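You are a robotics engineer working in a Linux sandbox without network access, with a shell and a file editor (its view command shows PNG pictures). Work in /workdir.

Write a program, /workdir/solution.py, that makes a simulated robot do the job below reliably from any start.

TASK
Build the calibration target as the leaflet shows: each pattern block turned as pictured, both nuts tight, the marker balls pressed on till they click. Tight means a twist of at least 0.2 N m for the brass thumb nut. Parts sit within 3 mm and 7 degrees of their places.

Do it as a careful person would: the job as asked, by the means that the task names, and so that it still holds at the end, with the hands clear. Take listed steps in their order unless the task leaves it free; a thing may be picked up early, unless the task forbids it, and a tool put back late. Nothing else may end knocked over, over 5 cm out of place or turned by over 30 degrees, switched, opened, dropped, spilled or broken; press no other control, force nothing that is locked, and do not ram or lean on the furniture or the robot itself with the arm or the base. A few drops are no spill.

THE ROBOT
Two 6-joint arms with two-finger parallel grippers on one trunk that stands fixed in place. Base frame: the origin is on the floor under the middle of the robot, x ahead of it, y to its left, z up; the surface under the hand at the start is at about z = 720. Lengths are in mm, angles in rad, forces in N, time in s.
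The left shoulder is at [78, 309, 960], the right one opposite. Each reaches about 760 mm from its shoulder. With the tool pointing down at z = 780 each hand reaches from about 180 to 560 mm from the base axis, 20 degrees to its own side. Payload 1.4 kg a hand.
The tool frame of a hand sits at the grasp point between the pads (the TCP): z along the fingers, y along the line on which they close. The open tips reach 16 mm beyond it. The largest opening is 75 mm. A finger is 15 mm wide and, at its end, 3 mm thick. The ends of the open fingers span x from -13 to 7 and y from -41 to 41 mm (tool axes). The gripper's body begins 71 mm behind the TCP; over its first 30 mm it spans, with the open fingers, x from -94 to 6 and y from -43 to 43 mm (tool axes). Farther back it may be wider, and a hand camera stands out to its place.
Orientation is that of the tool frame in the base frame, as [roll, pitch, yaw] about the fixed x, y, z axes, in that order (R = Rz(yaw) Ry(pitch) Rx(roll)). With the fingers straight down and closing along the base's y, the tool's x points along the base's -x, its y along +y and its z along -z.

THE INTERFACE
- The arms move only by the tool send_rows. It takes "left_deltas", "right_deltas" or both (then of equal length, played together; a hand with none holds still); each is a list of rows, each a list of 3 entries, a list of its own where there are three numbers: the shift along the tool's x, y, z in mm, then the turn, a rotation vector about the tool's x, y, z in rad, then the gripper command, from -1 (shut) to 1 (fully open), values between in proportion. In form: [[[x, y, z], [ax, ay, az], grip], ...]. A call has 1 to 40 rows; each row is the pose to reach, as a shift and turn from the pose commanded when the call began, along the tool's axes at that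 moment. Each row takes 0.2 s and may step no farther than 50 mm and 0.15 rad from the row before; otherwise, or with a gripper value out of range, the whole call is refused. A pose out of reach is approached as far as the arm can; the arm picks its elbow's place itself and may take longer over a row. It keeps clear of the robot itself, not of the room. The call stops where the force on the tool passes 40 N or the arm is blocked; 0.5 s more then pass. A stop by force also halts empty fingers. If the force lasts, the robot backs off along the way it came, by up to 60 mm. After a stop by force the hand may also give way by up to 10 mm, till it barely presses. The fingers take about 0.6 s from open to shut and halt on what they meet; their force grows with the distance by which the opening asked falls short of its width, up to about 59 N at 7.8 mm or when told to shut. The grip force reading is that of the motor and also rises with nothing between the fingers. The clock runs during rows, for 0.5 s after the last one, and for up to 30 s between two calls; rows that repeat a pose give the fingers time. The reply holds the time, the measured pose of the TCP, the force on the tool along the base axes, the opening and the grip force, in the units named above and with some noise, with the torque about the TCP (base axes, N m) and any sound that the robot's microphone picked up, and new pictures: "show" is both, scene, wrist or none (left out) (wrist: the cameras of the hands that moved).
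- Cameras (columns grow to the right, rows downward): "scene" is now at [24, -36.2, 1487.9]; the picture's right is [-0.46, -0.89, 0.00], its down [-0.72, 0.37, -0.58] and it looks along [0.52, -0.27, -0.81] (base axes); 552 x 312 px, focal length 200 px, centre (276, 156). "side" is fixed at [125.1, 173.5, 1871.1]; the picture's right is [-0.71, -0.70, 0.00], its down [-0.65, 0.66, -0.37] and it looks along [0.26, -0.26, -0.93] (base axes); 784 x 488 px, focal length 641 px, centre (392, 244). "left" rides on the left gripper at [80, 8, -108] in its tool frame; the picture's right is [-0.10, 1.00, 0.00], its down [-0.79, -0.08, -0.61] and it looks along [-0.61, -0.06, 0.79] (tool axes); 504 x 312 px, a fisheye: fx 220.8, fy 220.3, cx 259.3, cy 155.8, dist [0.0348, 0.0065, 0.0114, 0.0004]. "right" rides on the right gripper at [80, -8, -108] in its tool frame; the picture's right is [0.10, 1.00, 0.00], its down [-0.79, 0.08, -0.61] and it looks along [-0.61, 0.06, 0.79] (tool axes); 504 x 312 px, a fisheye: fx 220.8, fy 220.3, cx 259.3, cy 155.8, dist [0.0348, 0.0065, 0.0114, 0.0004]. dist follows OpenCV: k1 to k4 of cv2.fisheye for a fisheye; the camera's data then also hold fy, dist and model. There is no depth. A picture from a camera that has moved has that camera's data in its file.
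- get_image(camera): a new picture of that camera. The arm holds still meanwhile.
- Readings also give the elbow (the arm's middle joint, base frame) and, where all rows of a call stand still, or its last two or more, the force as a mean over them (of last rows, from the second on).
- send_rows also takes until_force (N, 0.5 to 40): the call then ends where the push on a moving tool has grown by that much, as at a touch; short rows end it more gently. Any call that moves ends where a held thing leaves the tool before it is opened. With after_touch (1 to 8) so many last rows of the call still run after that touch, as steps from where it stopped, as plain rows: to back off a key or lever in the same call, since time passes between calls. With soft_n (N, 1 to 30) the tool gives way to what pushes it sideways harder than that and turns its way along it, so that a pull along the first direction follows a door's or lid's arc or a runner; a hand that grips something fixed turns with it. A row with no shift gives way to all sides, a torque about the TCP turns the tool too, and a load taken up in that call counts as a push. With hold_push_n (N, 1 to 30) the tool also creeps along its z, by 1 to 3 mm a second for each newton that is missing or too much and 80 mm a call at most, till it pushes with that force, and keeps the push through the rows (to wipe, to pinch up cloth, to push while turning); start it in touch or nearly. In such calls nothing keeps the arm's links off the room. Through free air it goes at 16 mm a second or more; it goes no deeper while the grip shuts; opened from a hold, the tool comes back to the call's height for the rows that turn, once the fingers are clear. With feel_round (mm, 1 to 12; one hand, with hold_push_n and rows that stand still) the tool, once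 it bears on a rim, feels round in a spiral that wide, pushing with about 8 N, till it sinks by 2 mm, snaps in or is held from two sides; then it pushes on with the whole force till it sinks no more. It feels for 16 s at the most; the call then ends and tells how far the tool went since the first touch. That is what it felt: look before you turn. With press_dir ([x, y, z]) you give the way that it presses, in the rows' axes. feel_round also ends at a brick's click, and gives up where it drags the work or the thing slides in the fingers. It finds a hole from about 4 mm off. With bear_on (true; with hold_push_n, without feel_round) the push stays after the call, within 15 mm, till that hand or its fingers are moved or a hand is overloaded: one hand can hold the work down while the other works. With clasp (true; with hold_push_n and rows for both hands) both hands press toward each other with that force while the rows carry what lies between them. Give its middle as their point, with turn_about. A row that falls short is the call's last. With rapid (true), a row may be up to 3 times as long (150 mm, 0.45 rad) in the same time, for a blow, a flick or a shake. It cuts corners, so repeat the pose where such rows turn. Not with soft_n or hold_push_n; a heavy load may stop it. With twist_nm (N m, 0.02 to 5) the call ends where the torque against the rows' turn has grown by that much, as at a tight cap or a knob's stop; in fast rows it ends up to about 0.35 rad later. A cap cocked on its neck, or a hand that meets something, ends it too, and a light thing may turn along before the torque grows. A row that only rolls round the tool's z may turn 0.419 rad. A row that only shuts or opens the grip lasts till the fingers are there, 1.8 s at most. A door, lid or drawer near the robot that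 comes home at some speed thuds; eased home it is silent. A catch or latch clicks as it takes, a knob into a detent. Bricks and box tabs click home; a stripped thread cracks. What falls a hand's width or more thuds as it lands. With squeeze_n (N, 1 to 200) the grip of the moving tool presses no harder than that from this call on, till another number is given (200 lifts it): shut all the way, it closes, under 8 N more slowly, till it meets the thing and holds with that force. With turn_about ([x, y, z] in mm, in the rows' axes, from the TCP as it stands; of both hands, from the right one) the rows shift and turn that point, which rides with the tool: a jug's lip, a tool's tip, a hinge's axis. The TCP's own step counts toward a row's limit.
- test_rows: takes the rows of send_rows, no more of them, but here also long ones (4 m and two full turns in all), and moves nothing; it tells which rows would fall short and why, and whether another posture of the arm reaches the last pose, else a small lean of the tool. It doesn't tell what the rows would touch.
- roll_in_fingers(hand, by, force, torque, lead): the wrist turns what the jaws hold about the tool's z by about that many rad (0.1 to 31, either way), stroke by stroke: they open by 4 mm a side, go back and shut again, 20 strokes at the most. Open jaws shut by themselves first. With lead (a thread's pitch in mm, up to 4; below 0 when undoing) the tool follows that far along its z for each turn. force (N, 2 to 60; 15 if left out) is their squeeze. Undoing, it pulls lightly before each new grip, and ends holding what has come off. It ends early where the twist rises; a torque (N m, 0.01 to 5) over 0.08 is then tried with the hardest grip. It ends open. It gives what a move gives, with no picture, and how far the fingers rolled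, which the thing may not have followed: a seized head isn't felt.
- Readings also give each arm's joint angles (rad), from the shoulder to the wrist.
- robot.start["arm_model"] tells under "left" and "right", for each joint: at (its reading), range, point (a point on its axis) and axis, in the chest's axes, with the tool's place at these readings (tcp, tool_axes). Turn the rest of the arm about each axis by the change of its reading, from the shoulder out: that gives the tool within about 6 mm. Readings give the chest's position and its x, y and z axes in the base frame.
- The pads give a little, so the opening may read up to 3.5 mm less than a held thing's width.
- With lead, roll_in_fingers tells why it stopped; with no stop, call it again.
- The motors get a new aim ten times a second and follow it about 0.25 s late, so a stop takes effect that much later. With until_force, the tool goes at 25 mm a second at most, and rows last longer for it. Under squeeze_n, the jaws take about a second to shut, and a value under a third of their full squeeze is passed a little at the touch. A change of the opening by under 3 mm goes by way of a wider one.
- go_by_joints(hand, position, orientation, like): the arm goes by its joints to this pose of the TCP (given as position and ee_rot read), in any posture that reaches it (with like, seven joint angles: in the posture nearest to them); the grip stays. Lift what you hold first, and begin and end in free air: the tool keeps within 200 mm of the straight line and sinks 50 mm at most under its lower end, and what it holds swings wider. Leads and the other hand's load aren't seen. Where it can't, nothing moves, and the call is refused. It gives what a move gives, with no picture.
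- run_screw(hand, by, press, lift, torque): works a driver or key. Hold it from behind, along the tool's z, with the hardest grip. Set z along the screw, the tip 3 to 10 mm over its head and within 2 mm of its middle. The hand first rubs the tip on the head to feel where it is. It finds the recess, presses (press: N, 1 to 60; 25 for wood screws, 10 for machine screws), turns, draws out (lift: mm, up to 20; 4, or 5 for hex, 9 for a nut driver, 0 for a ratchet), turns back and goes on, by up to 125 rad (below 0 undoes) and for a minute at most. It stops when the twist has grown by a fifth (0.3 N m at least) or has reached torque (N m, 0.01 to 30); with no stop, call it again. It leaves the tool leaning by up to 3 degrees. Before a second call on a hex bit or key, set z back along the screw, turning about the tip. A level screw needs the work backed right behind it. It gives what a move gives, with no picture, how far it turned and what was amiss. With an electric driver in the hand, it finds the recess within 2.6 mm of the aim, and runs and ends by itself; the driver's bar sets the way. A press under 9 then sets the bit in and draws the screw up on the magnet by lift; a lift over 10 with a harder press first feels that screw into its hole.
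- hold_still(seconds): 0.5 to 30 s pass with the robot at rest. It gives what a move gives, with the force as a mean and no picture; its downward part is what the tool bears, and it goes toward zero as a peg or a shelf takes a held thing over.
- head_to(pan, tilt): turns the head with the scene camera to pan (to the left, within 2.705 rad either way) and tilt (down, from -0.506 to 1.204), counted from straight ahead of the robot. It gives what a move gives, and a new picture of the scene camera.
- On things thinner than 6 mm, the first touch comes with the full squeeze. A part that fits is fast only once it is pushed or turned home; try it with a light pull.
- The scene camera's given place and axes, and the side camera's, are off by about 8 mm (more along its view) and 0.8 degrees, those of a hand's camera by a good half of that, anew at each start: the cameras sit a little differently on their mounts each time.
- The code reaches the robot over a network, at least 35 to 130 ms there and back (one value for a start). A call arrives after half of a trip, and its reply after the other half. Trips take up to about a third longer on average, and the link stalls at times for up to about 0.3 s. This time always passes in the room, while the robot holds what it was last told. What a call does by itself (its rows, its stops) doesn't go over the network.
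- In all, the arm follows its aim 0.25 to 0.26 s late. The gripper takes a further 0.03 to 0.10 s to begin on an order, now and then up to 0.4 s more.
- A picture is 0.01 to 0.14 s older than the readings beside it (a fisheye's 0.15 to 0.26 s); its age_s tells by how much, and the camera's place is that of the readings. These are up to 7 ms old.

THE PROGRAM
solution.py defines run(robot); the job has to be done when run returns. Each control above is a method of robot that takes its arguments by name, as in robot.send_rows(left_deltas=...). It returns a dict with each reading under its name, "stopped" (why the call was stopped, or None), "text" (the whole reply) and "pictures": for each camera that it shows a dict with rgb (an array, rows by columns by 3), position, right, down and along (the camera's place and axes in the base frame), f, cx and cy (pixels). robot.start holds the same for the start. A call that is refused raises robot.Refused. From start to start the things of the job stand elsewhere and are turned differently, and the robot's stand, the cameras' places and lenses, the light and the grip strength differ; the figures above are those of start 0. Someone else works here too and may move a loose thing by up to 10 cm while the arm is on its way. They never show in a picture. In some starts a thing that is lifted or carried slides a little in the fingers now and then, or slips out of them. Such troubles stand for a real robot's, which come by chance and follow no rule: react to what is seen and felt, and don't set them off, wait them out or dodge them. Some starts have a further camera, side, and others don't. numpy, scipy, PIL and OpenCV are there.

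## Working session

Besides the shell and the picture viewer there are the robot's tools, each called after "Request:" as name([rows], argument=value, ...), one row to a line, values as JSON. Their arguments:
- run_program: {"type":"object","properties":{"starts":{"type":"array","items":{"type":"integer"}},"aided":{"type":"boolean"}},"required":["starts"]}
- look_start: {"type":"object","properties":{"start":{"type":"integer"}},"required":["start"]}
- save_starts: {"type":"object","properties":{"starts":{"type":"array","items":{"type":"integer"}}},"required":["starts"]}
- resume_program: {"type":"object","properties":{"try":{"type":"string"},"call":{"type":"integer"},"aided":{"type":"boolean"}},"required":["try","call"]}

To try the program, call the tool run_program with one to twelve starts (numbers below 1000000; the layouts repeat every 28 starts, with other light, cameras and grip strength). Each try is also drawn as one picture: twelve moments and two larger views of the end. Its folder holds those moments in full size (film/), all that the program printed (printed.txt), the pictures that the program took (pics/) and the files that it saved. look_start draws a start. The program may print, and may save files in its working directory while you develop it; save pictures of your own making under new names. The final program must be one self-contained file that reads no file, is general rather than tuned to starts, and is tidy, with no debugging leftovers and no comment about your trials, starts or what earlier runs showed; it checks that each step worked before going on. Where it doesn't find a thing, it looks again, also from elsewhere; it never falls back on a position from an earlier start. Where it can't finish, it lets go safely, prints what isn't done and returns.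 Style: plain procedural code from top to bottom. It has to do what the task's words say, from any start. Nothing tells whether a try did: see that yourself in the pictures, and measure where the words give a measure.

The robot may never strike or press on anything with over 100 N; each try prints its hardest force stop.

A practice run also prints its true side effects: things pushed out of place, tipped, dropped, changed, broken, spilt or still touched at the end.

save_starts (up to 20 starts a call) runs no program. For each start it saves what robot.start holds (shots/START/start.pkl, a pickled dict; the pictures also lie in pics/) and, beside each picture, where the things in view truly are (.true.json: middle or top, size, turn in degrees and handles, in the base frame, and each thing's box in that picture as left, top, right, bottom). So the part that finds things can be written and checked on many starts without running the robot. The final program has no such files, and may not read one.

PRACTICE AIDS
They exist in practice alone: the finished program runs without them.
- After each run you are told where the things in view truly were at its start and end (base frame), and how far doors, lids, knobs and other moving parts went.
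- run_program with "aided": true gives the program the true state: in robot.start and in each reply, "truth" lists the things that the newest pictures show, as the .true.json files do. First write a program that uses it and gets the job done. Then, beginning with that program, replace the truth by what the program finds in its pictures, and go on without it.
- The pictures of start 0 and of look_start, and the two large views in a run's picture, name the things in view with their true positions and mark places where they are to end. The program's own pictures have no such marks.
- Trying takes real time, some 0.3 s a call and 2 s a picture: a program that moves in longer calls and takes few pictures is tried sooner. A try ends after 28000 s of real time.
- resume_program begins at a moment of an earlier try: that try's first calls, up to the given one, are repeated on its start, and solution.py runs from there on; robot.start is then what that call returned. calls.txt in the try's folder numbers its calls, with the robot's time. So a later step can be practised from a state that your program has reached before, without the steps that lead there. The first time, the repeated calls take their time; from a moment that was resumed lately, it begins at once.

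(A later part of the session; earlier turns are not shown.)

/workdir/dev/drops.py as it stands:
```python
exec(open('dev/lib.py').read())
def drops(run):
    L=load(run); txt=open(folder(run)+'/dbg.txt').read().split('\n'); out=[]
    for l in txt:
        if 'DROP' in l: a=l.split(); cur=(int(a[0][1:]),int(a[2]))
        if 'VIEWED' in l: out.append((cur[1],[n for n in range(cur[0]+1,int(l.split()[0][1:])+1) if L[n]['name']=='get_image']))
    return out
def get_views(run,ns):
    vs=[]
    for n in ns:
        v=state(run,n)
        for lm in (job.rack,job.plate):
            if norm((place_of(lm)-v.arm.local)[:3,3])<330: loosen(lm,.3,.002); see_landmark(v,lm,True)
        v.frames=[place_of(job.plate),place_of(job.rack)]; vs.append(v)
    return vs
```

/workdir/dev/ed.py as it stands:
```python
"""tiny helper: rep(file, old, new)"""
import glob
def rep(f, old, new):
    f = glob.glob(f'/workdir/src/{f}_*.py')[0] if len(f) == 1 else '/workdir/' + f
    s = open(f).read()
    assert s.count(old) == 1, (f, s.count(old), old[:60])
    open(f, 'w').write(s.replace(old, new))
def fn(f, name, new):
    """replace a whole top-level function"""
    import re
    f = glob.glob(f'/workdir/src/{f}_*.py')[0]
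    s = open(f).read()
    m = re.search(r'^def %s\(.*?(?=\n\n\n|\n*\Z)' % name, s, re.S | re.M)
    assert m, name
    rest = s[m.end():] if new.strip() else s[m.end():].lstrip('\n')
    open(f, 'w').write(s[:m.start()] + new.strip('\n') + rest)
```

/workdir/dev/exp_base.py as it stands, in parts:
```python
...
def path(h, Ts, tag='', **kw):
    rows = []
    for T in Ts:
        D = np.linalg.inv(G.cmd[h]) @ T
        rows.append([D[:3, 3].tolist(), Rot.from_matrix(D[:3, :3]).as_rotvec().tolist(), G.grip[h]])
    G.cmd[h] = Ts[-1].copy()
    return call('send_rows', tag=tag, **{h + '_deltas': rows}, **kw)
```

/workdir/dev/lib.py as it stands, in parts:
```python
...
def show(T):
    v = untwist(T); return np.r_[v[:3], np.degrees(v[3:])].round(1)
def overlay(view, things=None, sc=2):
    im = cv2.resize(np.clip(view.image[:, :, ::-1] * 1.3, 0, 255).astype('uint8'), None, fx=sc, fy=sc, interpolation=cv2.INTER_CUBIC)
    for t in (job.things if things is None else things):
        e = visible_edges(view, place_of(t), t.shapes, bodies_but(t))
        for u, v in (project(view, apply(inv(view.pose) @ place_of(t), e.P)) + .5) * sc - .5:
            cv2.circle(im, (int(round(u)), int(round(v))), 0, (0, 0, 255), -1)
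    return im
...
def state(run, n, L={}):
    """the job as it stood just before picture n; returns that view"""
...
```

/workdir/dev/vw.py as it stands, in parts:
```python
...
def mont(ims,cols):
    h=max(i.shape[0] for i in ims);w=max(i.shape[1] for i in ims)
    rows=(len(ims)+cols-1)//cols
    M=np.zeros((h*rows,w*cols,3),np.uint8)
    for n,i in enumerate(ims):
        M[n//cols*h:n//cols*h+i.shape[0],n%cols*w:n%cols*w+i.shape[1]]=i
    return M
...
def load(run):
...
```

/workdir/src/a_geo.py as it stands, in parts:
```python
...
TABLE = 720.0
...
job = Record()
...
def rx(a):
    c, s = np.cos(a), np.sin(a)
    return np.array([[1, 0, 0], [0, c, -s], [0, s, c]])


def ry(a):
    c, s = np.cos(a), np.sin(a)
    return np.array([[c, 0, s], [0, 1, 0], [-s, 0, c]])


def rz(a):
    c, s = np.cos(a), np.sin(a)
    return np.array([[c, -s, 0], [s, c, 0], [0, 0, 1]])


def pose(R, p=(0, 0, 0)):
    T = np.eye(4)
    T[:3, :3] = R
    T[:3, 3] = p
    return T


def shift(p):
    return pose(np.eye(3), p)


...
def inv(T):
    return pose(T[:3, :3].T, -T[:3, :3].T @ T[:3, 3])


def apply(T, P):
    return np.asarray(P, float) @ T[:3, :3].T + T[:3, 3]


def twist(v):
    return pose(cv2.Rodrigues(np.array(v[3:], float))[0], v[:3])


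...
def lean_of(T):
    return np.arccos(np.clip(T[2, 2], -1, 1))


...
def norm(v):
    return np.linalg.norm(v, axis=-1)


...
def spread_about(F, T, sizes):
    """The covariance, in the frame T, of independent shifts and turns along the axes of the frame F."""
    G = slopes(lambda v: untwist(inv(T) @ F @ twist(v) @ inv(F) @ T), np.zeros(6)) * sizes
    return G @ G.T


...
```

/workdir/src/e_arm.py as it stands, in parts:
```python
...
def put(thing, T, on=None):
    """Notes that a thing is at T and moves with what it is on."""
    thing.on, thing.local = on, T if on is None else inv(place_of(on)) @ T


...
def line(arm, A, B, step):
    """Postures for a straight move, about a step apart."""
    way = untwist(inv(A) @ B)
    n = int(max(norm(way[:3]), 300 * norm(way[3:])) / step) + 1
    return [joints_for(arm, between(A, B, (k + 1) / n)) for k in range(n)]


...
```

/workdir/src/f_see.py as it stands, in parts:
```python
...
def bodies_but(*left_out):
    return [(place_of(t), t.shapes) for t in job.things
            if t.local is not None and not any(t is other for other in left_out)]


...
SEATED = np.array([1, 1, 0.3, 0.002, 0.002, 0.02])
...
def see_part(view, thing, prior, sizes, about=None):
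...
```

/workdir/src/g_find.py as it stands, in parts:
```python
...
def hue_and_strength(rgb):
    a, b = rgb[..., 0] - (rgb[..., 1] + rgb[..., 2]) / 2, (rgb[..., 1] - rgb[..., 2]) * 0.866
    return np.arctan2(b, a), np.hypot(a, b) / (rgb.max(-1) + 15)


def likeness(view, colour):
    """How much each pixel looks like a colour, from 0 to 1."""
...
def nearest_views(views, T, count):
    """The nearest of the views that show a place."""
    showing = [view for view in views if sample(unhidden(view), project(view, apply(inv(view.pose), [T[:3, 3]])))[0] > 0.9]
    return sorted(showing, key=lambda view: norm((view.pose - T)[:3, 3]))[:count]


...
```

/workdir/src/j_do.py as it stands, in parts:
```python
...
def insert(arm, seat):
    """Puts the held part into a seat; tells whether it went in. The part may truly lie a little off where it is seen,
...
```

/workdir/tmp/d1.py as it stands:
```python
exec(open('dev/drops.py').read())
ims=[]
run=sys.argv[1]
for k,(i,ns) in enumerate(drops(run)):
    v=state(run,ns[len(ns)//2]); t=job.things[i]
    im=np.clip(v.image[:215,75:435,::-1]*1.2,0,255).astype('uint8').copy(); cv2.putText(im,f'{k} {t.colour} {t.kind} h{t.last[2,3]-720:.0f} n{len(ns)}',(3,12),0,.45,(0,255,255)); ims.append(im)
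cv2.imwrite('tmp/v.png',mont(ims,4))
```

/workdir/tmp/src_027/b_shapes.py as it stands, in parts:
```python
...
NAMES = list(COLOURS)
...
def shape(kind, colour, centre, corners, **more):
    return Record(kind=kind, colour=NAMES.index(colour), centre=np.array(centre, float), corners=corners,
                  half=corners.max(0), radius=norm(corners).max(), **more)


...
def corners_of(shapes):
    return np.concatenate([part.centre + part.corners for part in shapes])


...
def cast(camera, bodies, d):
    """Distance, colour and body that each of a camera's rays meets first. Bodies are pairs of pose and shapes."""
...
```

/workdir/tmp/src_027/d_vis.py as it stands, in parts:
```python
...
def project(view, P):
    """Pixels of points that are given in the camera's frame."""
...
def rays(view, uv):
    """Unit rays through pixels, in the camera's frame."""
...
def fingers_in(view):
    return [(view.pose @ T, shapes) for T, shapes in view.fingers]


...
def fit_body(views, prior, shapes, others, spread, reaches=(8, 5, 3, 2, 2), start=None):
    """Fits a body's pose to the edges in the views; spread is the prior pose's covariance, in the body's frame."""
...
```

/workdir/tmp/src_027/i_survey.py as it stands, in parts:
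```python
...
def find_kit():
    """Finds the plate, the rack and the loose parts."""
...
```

View /workdir/tmp/v.png

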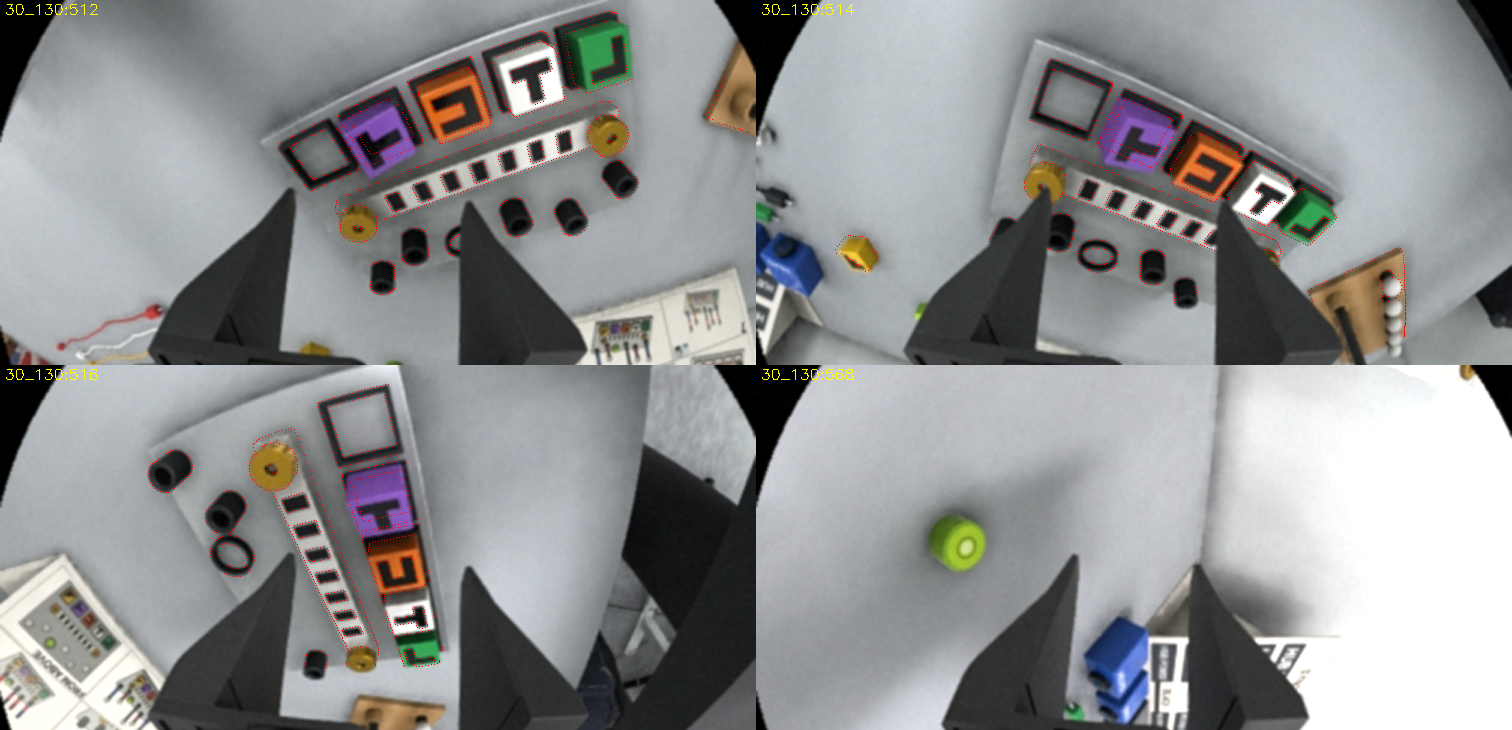

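```bash
cd /workdir && python3 - <<'EOF'
import sys; sys.path.insert(0,'dev')
from ed import *
rep('dev/drops.py',"cur=(int(a[0][1:]),int(a[2]))","w=np.array(l.split('[')[1].strip(' ]').split(),float); cur=(int(a[0][1:]),int(a[2]),twist(np.r_[w[:3],np.radians(w[3:])]))")
rep('dev/drops.py',"out.append((cur[1],","out.append((cur[1],cur[2],")
rep('tmp/d1.py',"(i,ns)","(i,last,ns)"); rep('tmp/d1.py',"t.last","last")
EOF
python3 tmp/d1.py 31_113
```

```text
(no output)
```

View /workdir/tmp/v.png

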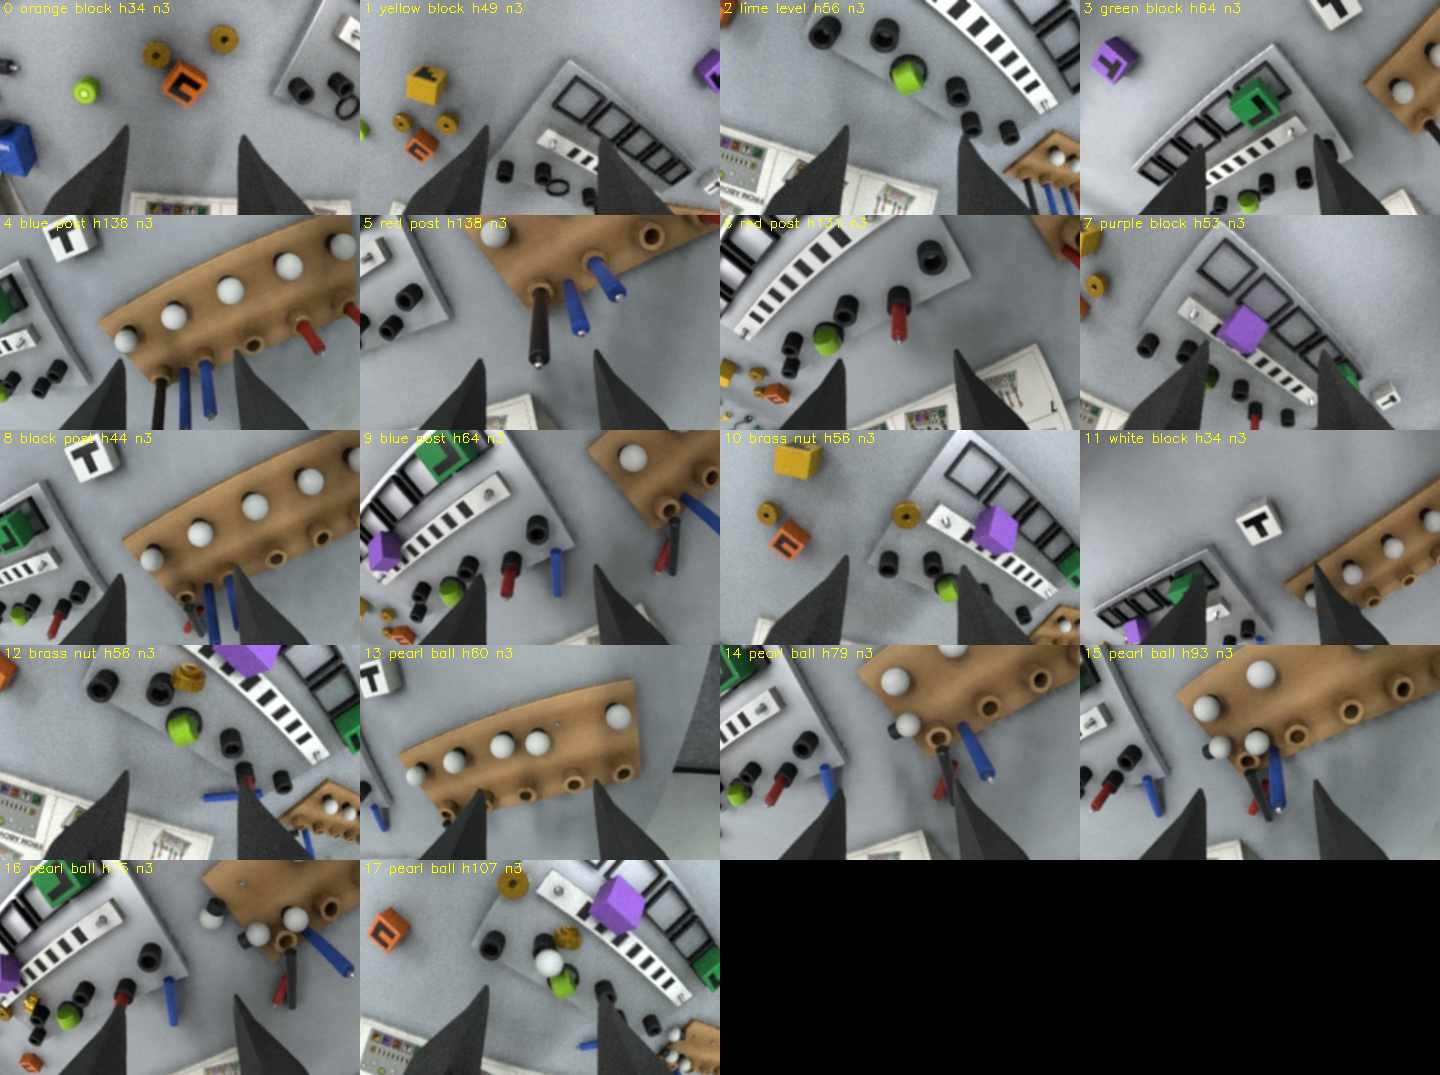

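```bash
cd /workdir
cat > tmp/d2.py <<'EOF'
exec(open('dev/drops.py').read())
ims=[]
def crop(v,p,w,sc):
    c=project(v,apply(inv(v.pose),[p]))[0].astype(int); big=cv2.copyMakeBorder(v.image,300,300,300,300,0)
    return cv2.resize(np.clip(big[c[1]-w+300:c[1]+w+300,c[0]-w+300:c[0]+w+300,::-1]*1.2,0,255).astype('uint8'),(sc,sc),interpolation=cv2.INTER_CUBIC)
for run,ps in (('31_113',[(548,80,733),(494,-35,747)]),('31_112',[(387,55,726),(546,-176,737),(616,-68,726),(450,-167,743)])):
    D=drops(run)
    for p in ps:
        kind='level' if p[2]>740 else 'post'
        state(run,D[0][2][0]); i,last,ns=min((d for d in D if job.things[d[0]].kind==kind),key=lambda d:norm(d[1][:2,3]-p[:2])+(50 if run=='31_112' and norm(d[1][:2,3]-[485,-10])<15 else 0))
        for v in get_views(run,ns): ims.append(crop(v,p,60 if kind=='post' else 30,240))
cv2.imwrite('tmp/v.png',mont(ims,6))
EOF
python3 tmp/d2.py
```

```text
(no output)
```

View /workdir/tmp/v.png

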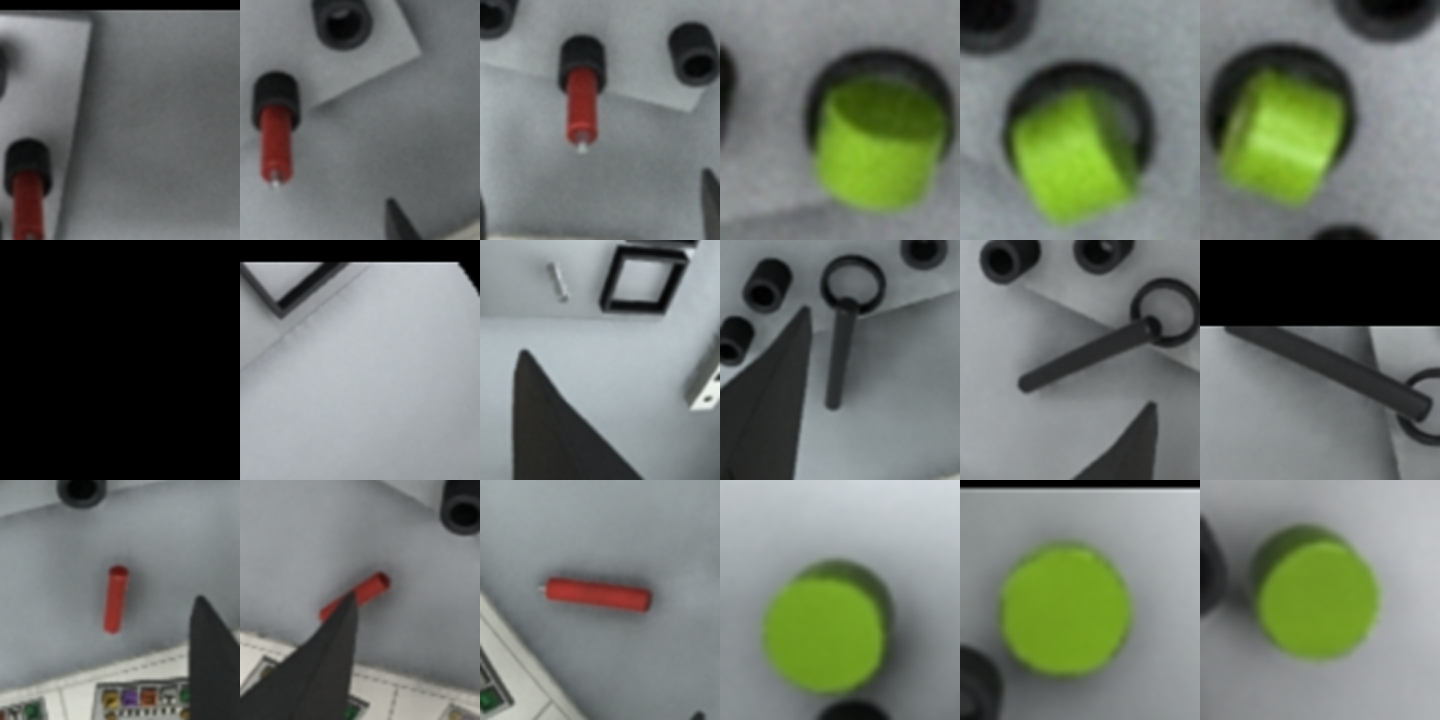

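```bash
cd /workdir && cat > src/g_g_fallen.py <<'EOF'


# ---------------------------------------------------------------- finding a fallen part

DIRECTIONS = np.array([rz(2.4 * k) @ ry(np.arccos(1 - (k + 0.5) / 200)) for k in range(400)])
QUARTER_TURNS = Rotation.create_group("O").as_matrix()


def resemblance(view, colour):
    """Like likeness, but allowing that pale things look grey in the shade and that steel glints."""
    if colour not in ("table", "plate", "white", "pearl", "steel"):
        return likeness(view, colour)
    plain = np.clip((0.45 - hue_and_strength(view.image)[1]) / 0.2, 0, 1) * (1 - likeness(view, "black"))
    if colour == "steel":
        light = view.image.min(-1)
        return plain * np.clip(0.8 + cv2.morphologyEx(light, cv2.MORPH_TOPHAT, np.ones((5, 5))) / 25, 0, 2)
    bright = likeness(view, "white")
    return plain * (1 - 0.75 * bright if colour in ("table", "plate") else 0.8 + 0.2 * bright)


def evidence(view, thing):
    """For each pixel, how much better each colour explains it than the known things do, and how far these are."""
    pixels = np.indices(view.free.shape)[::-1].reshape(2, -1).T
    depth, known, _ = cast(view.pose, bodies_but(thing) + fingers_in(view), rays(view, pixels))
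    known = known.reshape(view.free.shape)
    explained = np.max([cv2.dilate(np.float32(known == k), np.ones((5, 5))) * resemblance(view, NAMES[k])
                        for k in np.unique(known)], 0)
    gains = np.zeros((len(NAMES),) + known.shape, np.float32)
    for k in {part.colour for part in thing.shapes}:
        gains[k] = view.free * (resemblance(view, "steel" if NAMES[k] == "plate" else NAMES[k]) - explained)
    return Record(view=view, gains=gains, depth=depth.reshape(known.shape))


def silhouette(shapes, direction, count):
    """Points spread over what shows of a body from a direction, their colours, and the area that each stands for."""
    local = corners_of(shapes) @ direction
    low, size = local.min(0), np.ptp(local, axis=0)
    spots = low + size * (np.arange(8 * count)[:, None] * [0.7548777, 0.5698403, 0] % 1) - Z * 1e4
    camera, ways = pose(direction, direction @ Z * 1e4), spots / norm(spots)[:, None]
    depth, colour, owner = cast(camera, [(np.eye(4), shapes)], ways)
    hits = np.resize(np.flatnonzero(owner == 0), count)
    return apply(camera, ways[hits] * depth[hits, None]), colour[hits], size[0] * size[1] * np.mean(owner == 0)


def gain_at(clue, P, colours):
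    """What a view says for points of these colours; nothing for those that it can't show."""
    Q = apply(inv(clue.view.pose), P)
    u, v = np.moveaxis(np.clip(project(clue.view, Q).round().astype(int), 0, np.array(clue.depth.shape[::-1]) - 1), -1, 0)
    return np.where(P[..., 2] < TABLE - 3, -1, clue.gains[colours, v, u] * (norm(Q) < clue.depth[v, u] + 2))


def anneal(clues, shapes, near, reach):
    """Poses near a place in which a body explains the views' colours, by a random search that narrows down."""
    random, middle = np.random.default_rng(len(clues)), shapes[0].centre
    points, colours, areas = map(np.array, zip(*[silhouette(shapes, direction, 80) for direction in DIRECTIONS]))

    def merit(R, p):
        sides = [(np.einsum("nij,ni->nj", R, clue.view.pose[:3, 3] - p) @ DIRECTIONS[:, :, 2].T).argmax(1) for clue in clues]
        return sum(areas[k] * gain_at(clue, (points[k] - middle) @ R.transpose(0, 2, 1) + p[:, None], colours[k]).mean(1)
                   for clue, k in zip(clues, sides))

    spots = [*near[:2], TABLE] + random.uniform([-reach, -reach, 0], [reach, reach, 80], (400000, 3))
    odds = np.maximum(sum(gain_at(clue, spots, shapes[0].colour) for clue in clues), 0.01) ** 6
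    p = random.choice(spots, 120, p=odds / odds.sum())
    R = Rotation.random(len(p), random).as_matrix()
    for spread in np.geomspace(8, 0.4, 24):
        steps = random.normal(0, spread, (2, len(p), 20, 3)) * np.linspace(0, 1, 20)[:, None]
        turns = Rotation.from_rotvec(steps[0].reshape(-1, 3) / 12).as_matrix().reshape(len(p), 20, 3, 3)
        turns[:, 1:5] = turns[:, 1:5] @ random.choice(QUARTER_TURNS, (len(p), 4))
        R, p = (R[:, None] @ turns).reshape(-1, 3, 3), (p[:, None] + steps[1]).reshape(-1, 3)
        merits = merit(R, p)
        best = merits.reshape(-1, 20).argmax(1) + np.arange(0, len(p), 20)
        best = best[np.argsort(-merits[best])[:len(best) - 4]]
        R, p = R[best], p[best]
    return [pose(*best) @ shift(-middle) for best in zip(R, p)]


def explains(clue, shapes, T):
    """The area over which a body at T explains a view, less that where it contradicts it."""
    eye = (inv(T) @ clue.view.pose)[:3, 3] - shapes[0].centre
    points, colours, area = silhouette(shapes, rz(np.arctan2(eye[1], eye[0])) @ ry(np.arccos(eye[2] / norm(eye))), 1500)
    return area * gain_at(clue, apply(T, points), colours).mean()


def search_fallen(views, thing, near, reach):
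    """Looks for a part that may lie any way up and on anything; gives its pose."""
    clues, others, middle = [evidence(view, thing) for view in views], bodies_but(thing), shift(thing.shapes[0].centre)
    over, starts, found = middle @ pose(rx(np.pi)) @ inv(middle), [], []
    for T in anneal(clues, thing.shapes, near, reach):
        if len(starts) < 4 and all(norm(apply(T - other, Z * 30)) > 6 for other in starts):
            starts.append(T)
    for T in starts + [T @ over for T in starts]:
        T = fit_body(views, T, thing.shapes, others, spread_about(T @ middle, T, FALLEN), (4, 3, 3)).pose
        fits = [see_part(view, thing, T, SEATED) for view in views]
        share = np.average([fit.share for fit in fits], weights=[fit.sought + 1 for fit in fits])
        found.append((sum(explains(clue, thing.shapes, fit.pose) for clue, fit in zip(clues, fits)), share, T))
    found.sort(key=lambda entry: -entry[0] * (1 + entry[1]))
    dbg('fallen', thing.kind, thing.colour, *['%.0f/%.2f/%.0f' % (m, s, np.degrees(lean_of(T))) for m, s, T in found[:4]], show(found[0][2] @ middle)[:3])
    merit, share, T = found[0]
    return T if share > 0.5 and merit > 100 else None
EOF
cat > tmp/d3.py <<'EOF'
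exec(open('dev/drops.py').read())
run=sys.argv[1]; known={}; ims=[]
def dbg(*a):
    if a[0]=='fallen': print(k,*a[1:],end=' ')
only=[int(a) for a in sys.argv[2:]]
try: old=pickle.load(open(f'tmp/known_{run}.pkl','rb'))
except Exception: old={}
for k,(i,last,ns) in enumerate(drops(run)):
    if only and k not in only:
        if i in old: known[i]=old[i]
        continue
    vs=get_views(run,ns); t=job.things[i]
    for j,T in known.items(): put(job.things[j],T)
    t0=time.time(); T=search_fallen(vs,t,last[:3,3],160); print('%.0fs'%(time.time()-t0),flush=True)
    if T is not None: known[i]=T; put(t,T)
    p=apply(last if T is None else T,t.shapes[0].centre)
    for v in nearest_views(vs,shift(p),2) or vs[:1]:
        w=int(220*(t.shapes[0].radius+12)/norm(p-v.pose[:3,3])); sc=max(1,round(80/w))
        im=overlay(v,[t] if T is not None else [],sc)
        if T is not None:
            a,b=(project(v,apply(inv(v.pose)@T,[Z*corners_of(t.shapes)[:,2].max()*s for s in (1,1)]+np.array([[0,0,2],[0,0,12]])))*sc).astype(int); cv2.line(im,tuple(map(int,a)),tuple(map(int,b)),(0,255,255),1)
        c=project(v,apply(inv(v.pose),[p]))[0].astype(int); big=cv2.copyMakeBorder(im,*[300*sc]*4,0)
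        im=cv2.resize(big[(c[1]-w+300)*sc:(c[1]+w+300)*sc,(c[0]-w+300)*sc:(c[0]+w+300)*sc],(140,140),interpolation=cv2.INTER_AREA); cv2.putText(im,str(k)+('?' if T is None else ''),(2,12),0,.45,(0,255,255)); ims.append(im)
if not only: pickle.dump(known,open(f'tmp/known_{run}.pkl','wb'))
cv2.imwrite(f'tmp/v_{run}.png',mont(ims,10))
EOF
export OMP_NUM_THREADS=1 OPENBLAS_NUM_THREADS=1; python3 tmp/d3.py 31_112 > tmp/o1 2>&1 & python3 tmp/d3.py 31_113 > tmp/o2 2>&1; wait; cat tmp/o1 tmp/o2; python3 -c "
import cv2,numpy as np
cv2.imwrite('tmp/v.png',np.vstack([cv2.imread(f'tmp/v_31_{s}.png') for s in (112,113)]))"
```

```text
Traceback (most recent call last):
  File "/workdir/tmp/d3.py", line 14, in <module>
    t0=time.time(); T=search_fallen(vs,t,last[:3,3],160); print('%.0fs'%(time.time()-t0),flush=True)
                      ~~~~~~~~~~~~~^^^^^^^^^^^^^^^^^^^^^
  File "<string>", line 93, in search_fallen
NameError: name 'FALLEN' is not defined
Traceback (most recent call last):
  File "/workdir/tmp/d3.py", line 14, in <module>
    t0=time.time(); T=search_fallen(vs,t,last[:3,3],160); print('%.0fs'%(time.time()-t0),flush=True)
                      ~~~~~~~~~~~~~^^^^^^^^^^^^^^^^^^^^^
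  File "<string>", line 93, in search_fallen
NameError: name 'FALLEN' is not defined[ WARN:0@0.008] global loadsave.cpp:275 findDecoder imread_('tmp/v_31_112.png'): can't open/read file: check file path/integrity
[ WARN:0@0.008] global loadsave.cpp:275 findDecoder imread_('tmp/v_31_113.png'): can't open/read file: check file path/integrity
Traceback (most recent call last):
  File "<string>", line 3, in <module>
    cv2.imwrite('tmp/v.png',np.vstack([cv2.imread(f'tmp/v_31_{s}.png') for s in (112,113)]))
    ~~~~~~~~~~~^^^^^^^^^^^^^^^^^^^^^^^^^^^^^^^^^^^^^^^^^^^^^^^^^^^^^^^^^^^^^^^^^^^^^^^^^^^^^
cv2.error: OpenCV(4.12.0) :-1: error: (-5:Bad argument) in function 'imwrite'
> Overload resolution failed:
>  - img data type = object is not supported
>  - Expected Ptr<cv::UMat> for argument 'img'
```

View /workdir/tmp/v.png

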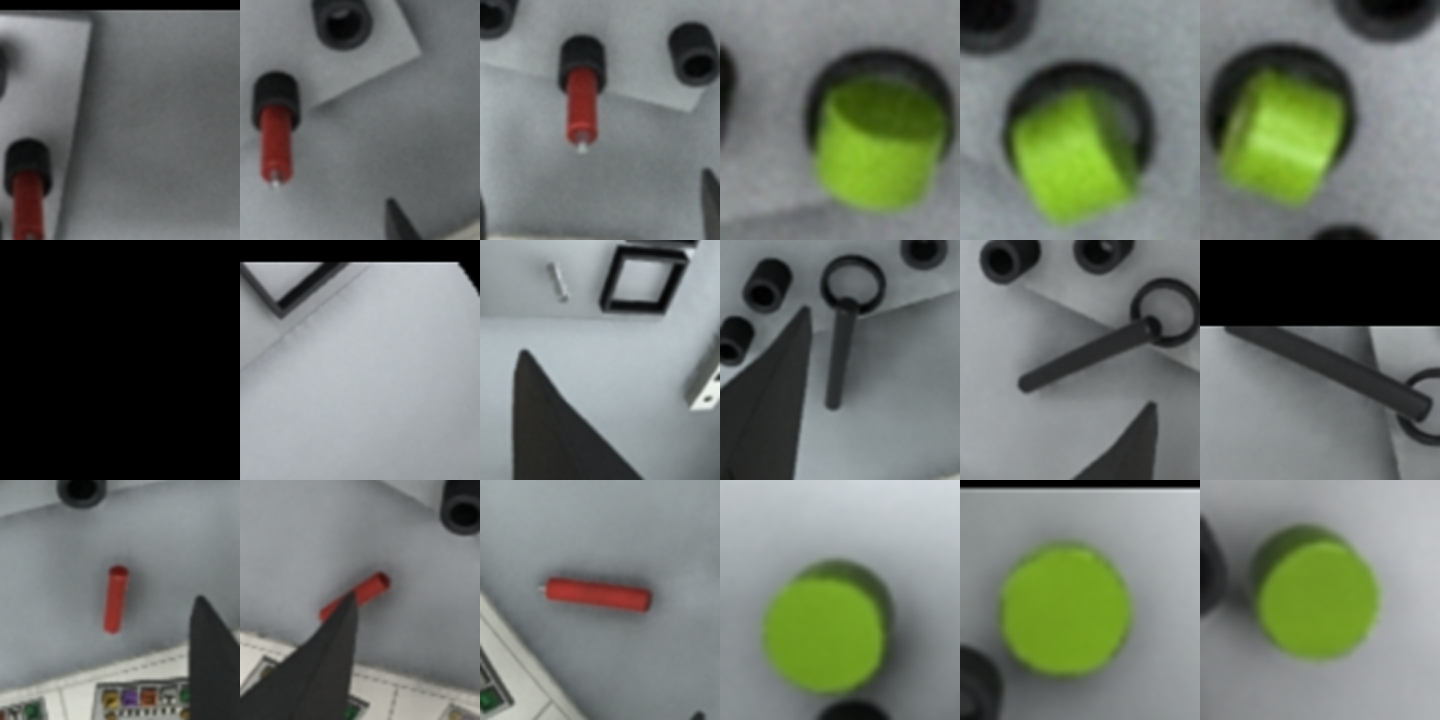

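```bash
cd /workdir; ls src dev; wc -l src/*; cat mk.sh
```

```text
dev:
ba.py
baf.py
check.py
d.sh
drops.py
dry.py
e1.py
ed.py
exp_base.py
fails.py
hv.py
ins.py
kin.py
kin0.py
lay.py
lib.py
m0.py
mo.py
ov.py
plot.py
replay.py
s.sh
st.py
t.py
t2.py
t3.py
t4.py
vis.py
vw.py
x1.py
x10.py
x11.py
x12.py
x13.py
x14.py
x15.py
x16.py
x2.py
x3.py
x4.py
x5.py
x6.py
x7.py
x8.py
x9.py
xb.py
xb_old.py
xg.py
xs.py

src:
a_geo.py
b_shapes.py
c_kit.py
d_vis.py
e_arm.py
f_see.py
g_find.py
g_g_fallen.py
h_plan.py
i_survey.py
j_do.py
  166 src/a_geo.py
  121 src/b_shapes.py
   92 src/c_kit.py
  152 src/d_vis.py
  151 src/e_arm.py
  116 src/f_see.py
  107 src/g_find.py
  100 src/g_g_fallen.py
  334 src/h_plan.py
  111 src/i_survey.py
  486 src/j_do.py
 1936 total
#!/bin/bash
cat /workdir/src/[a-z]_*.py /workdir/dev/xb.py "$@" > /workdir/solution.py
python3 /workdir/dev/check.py
```

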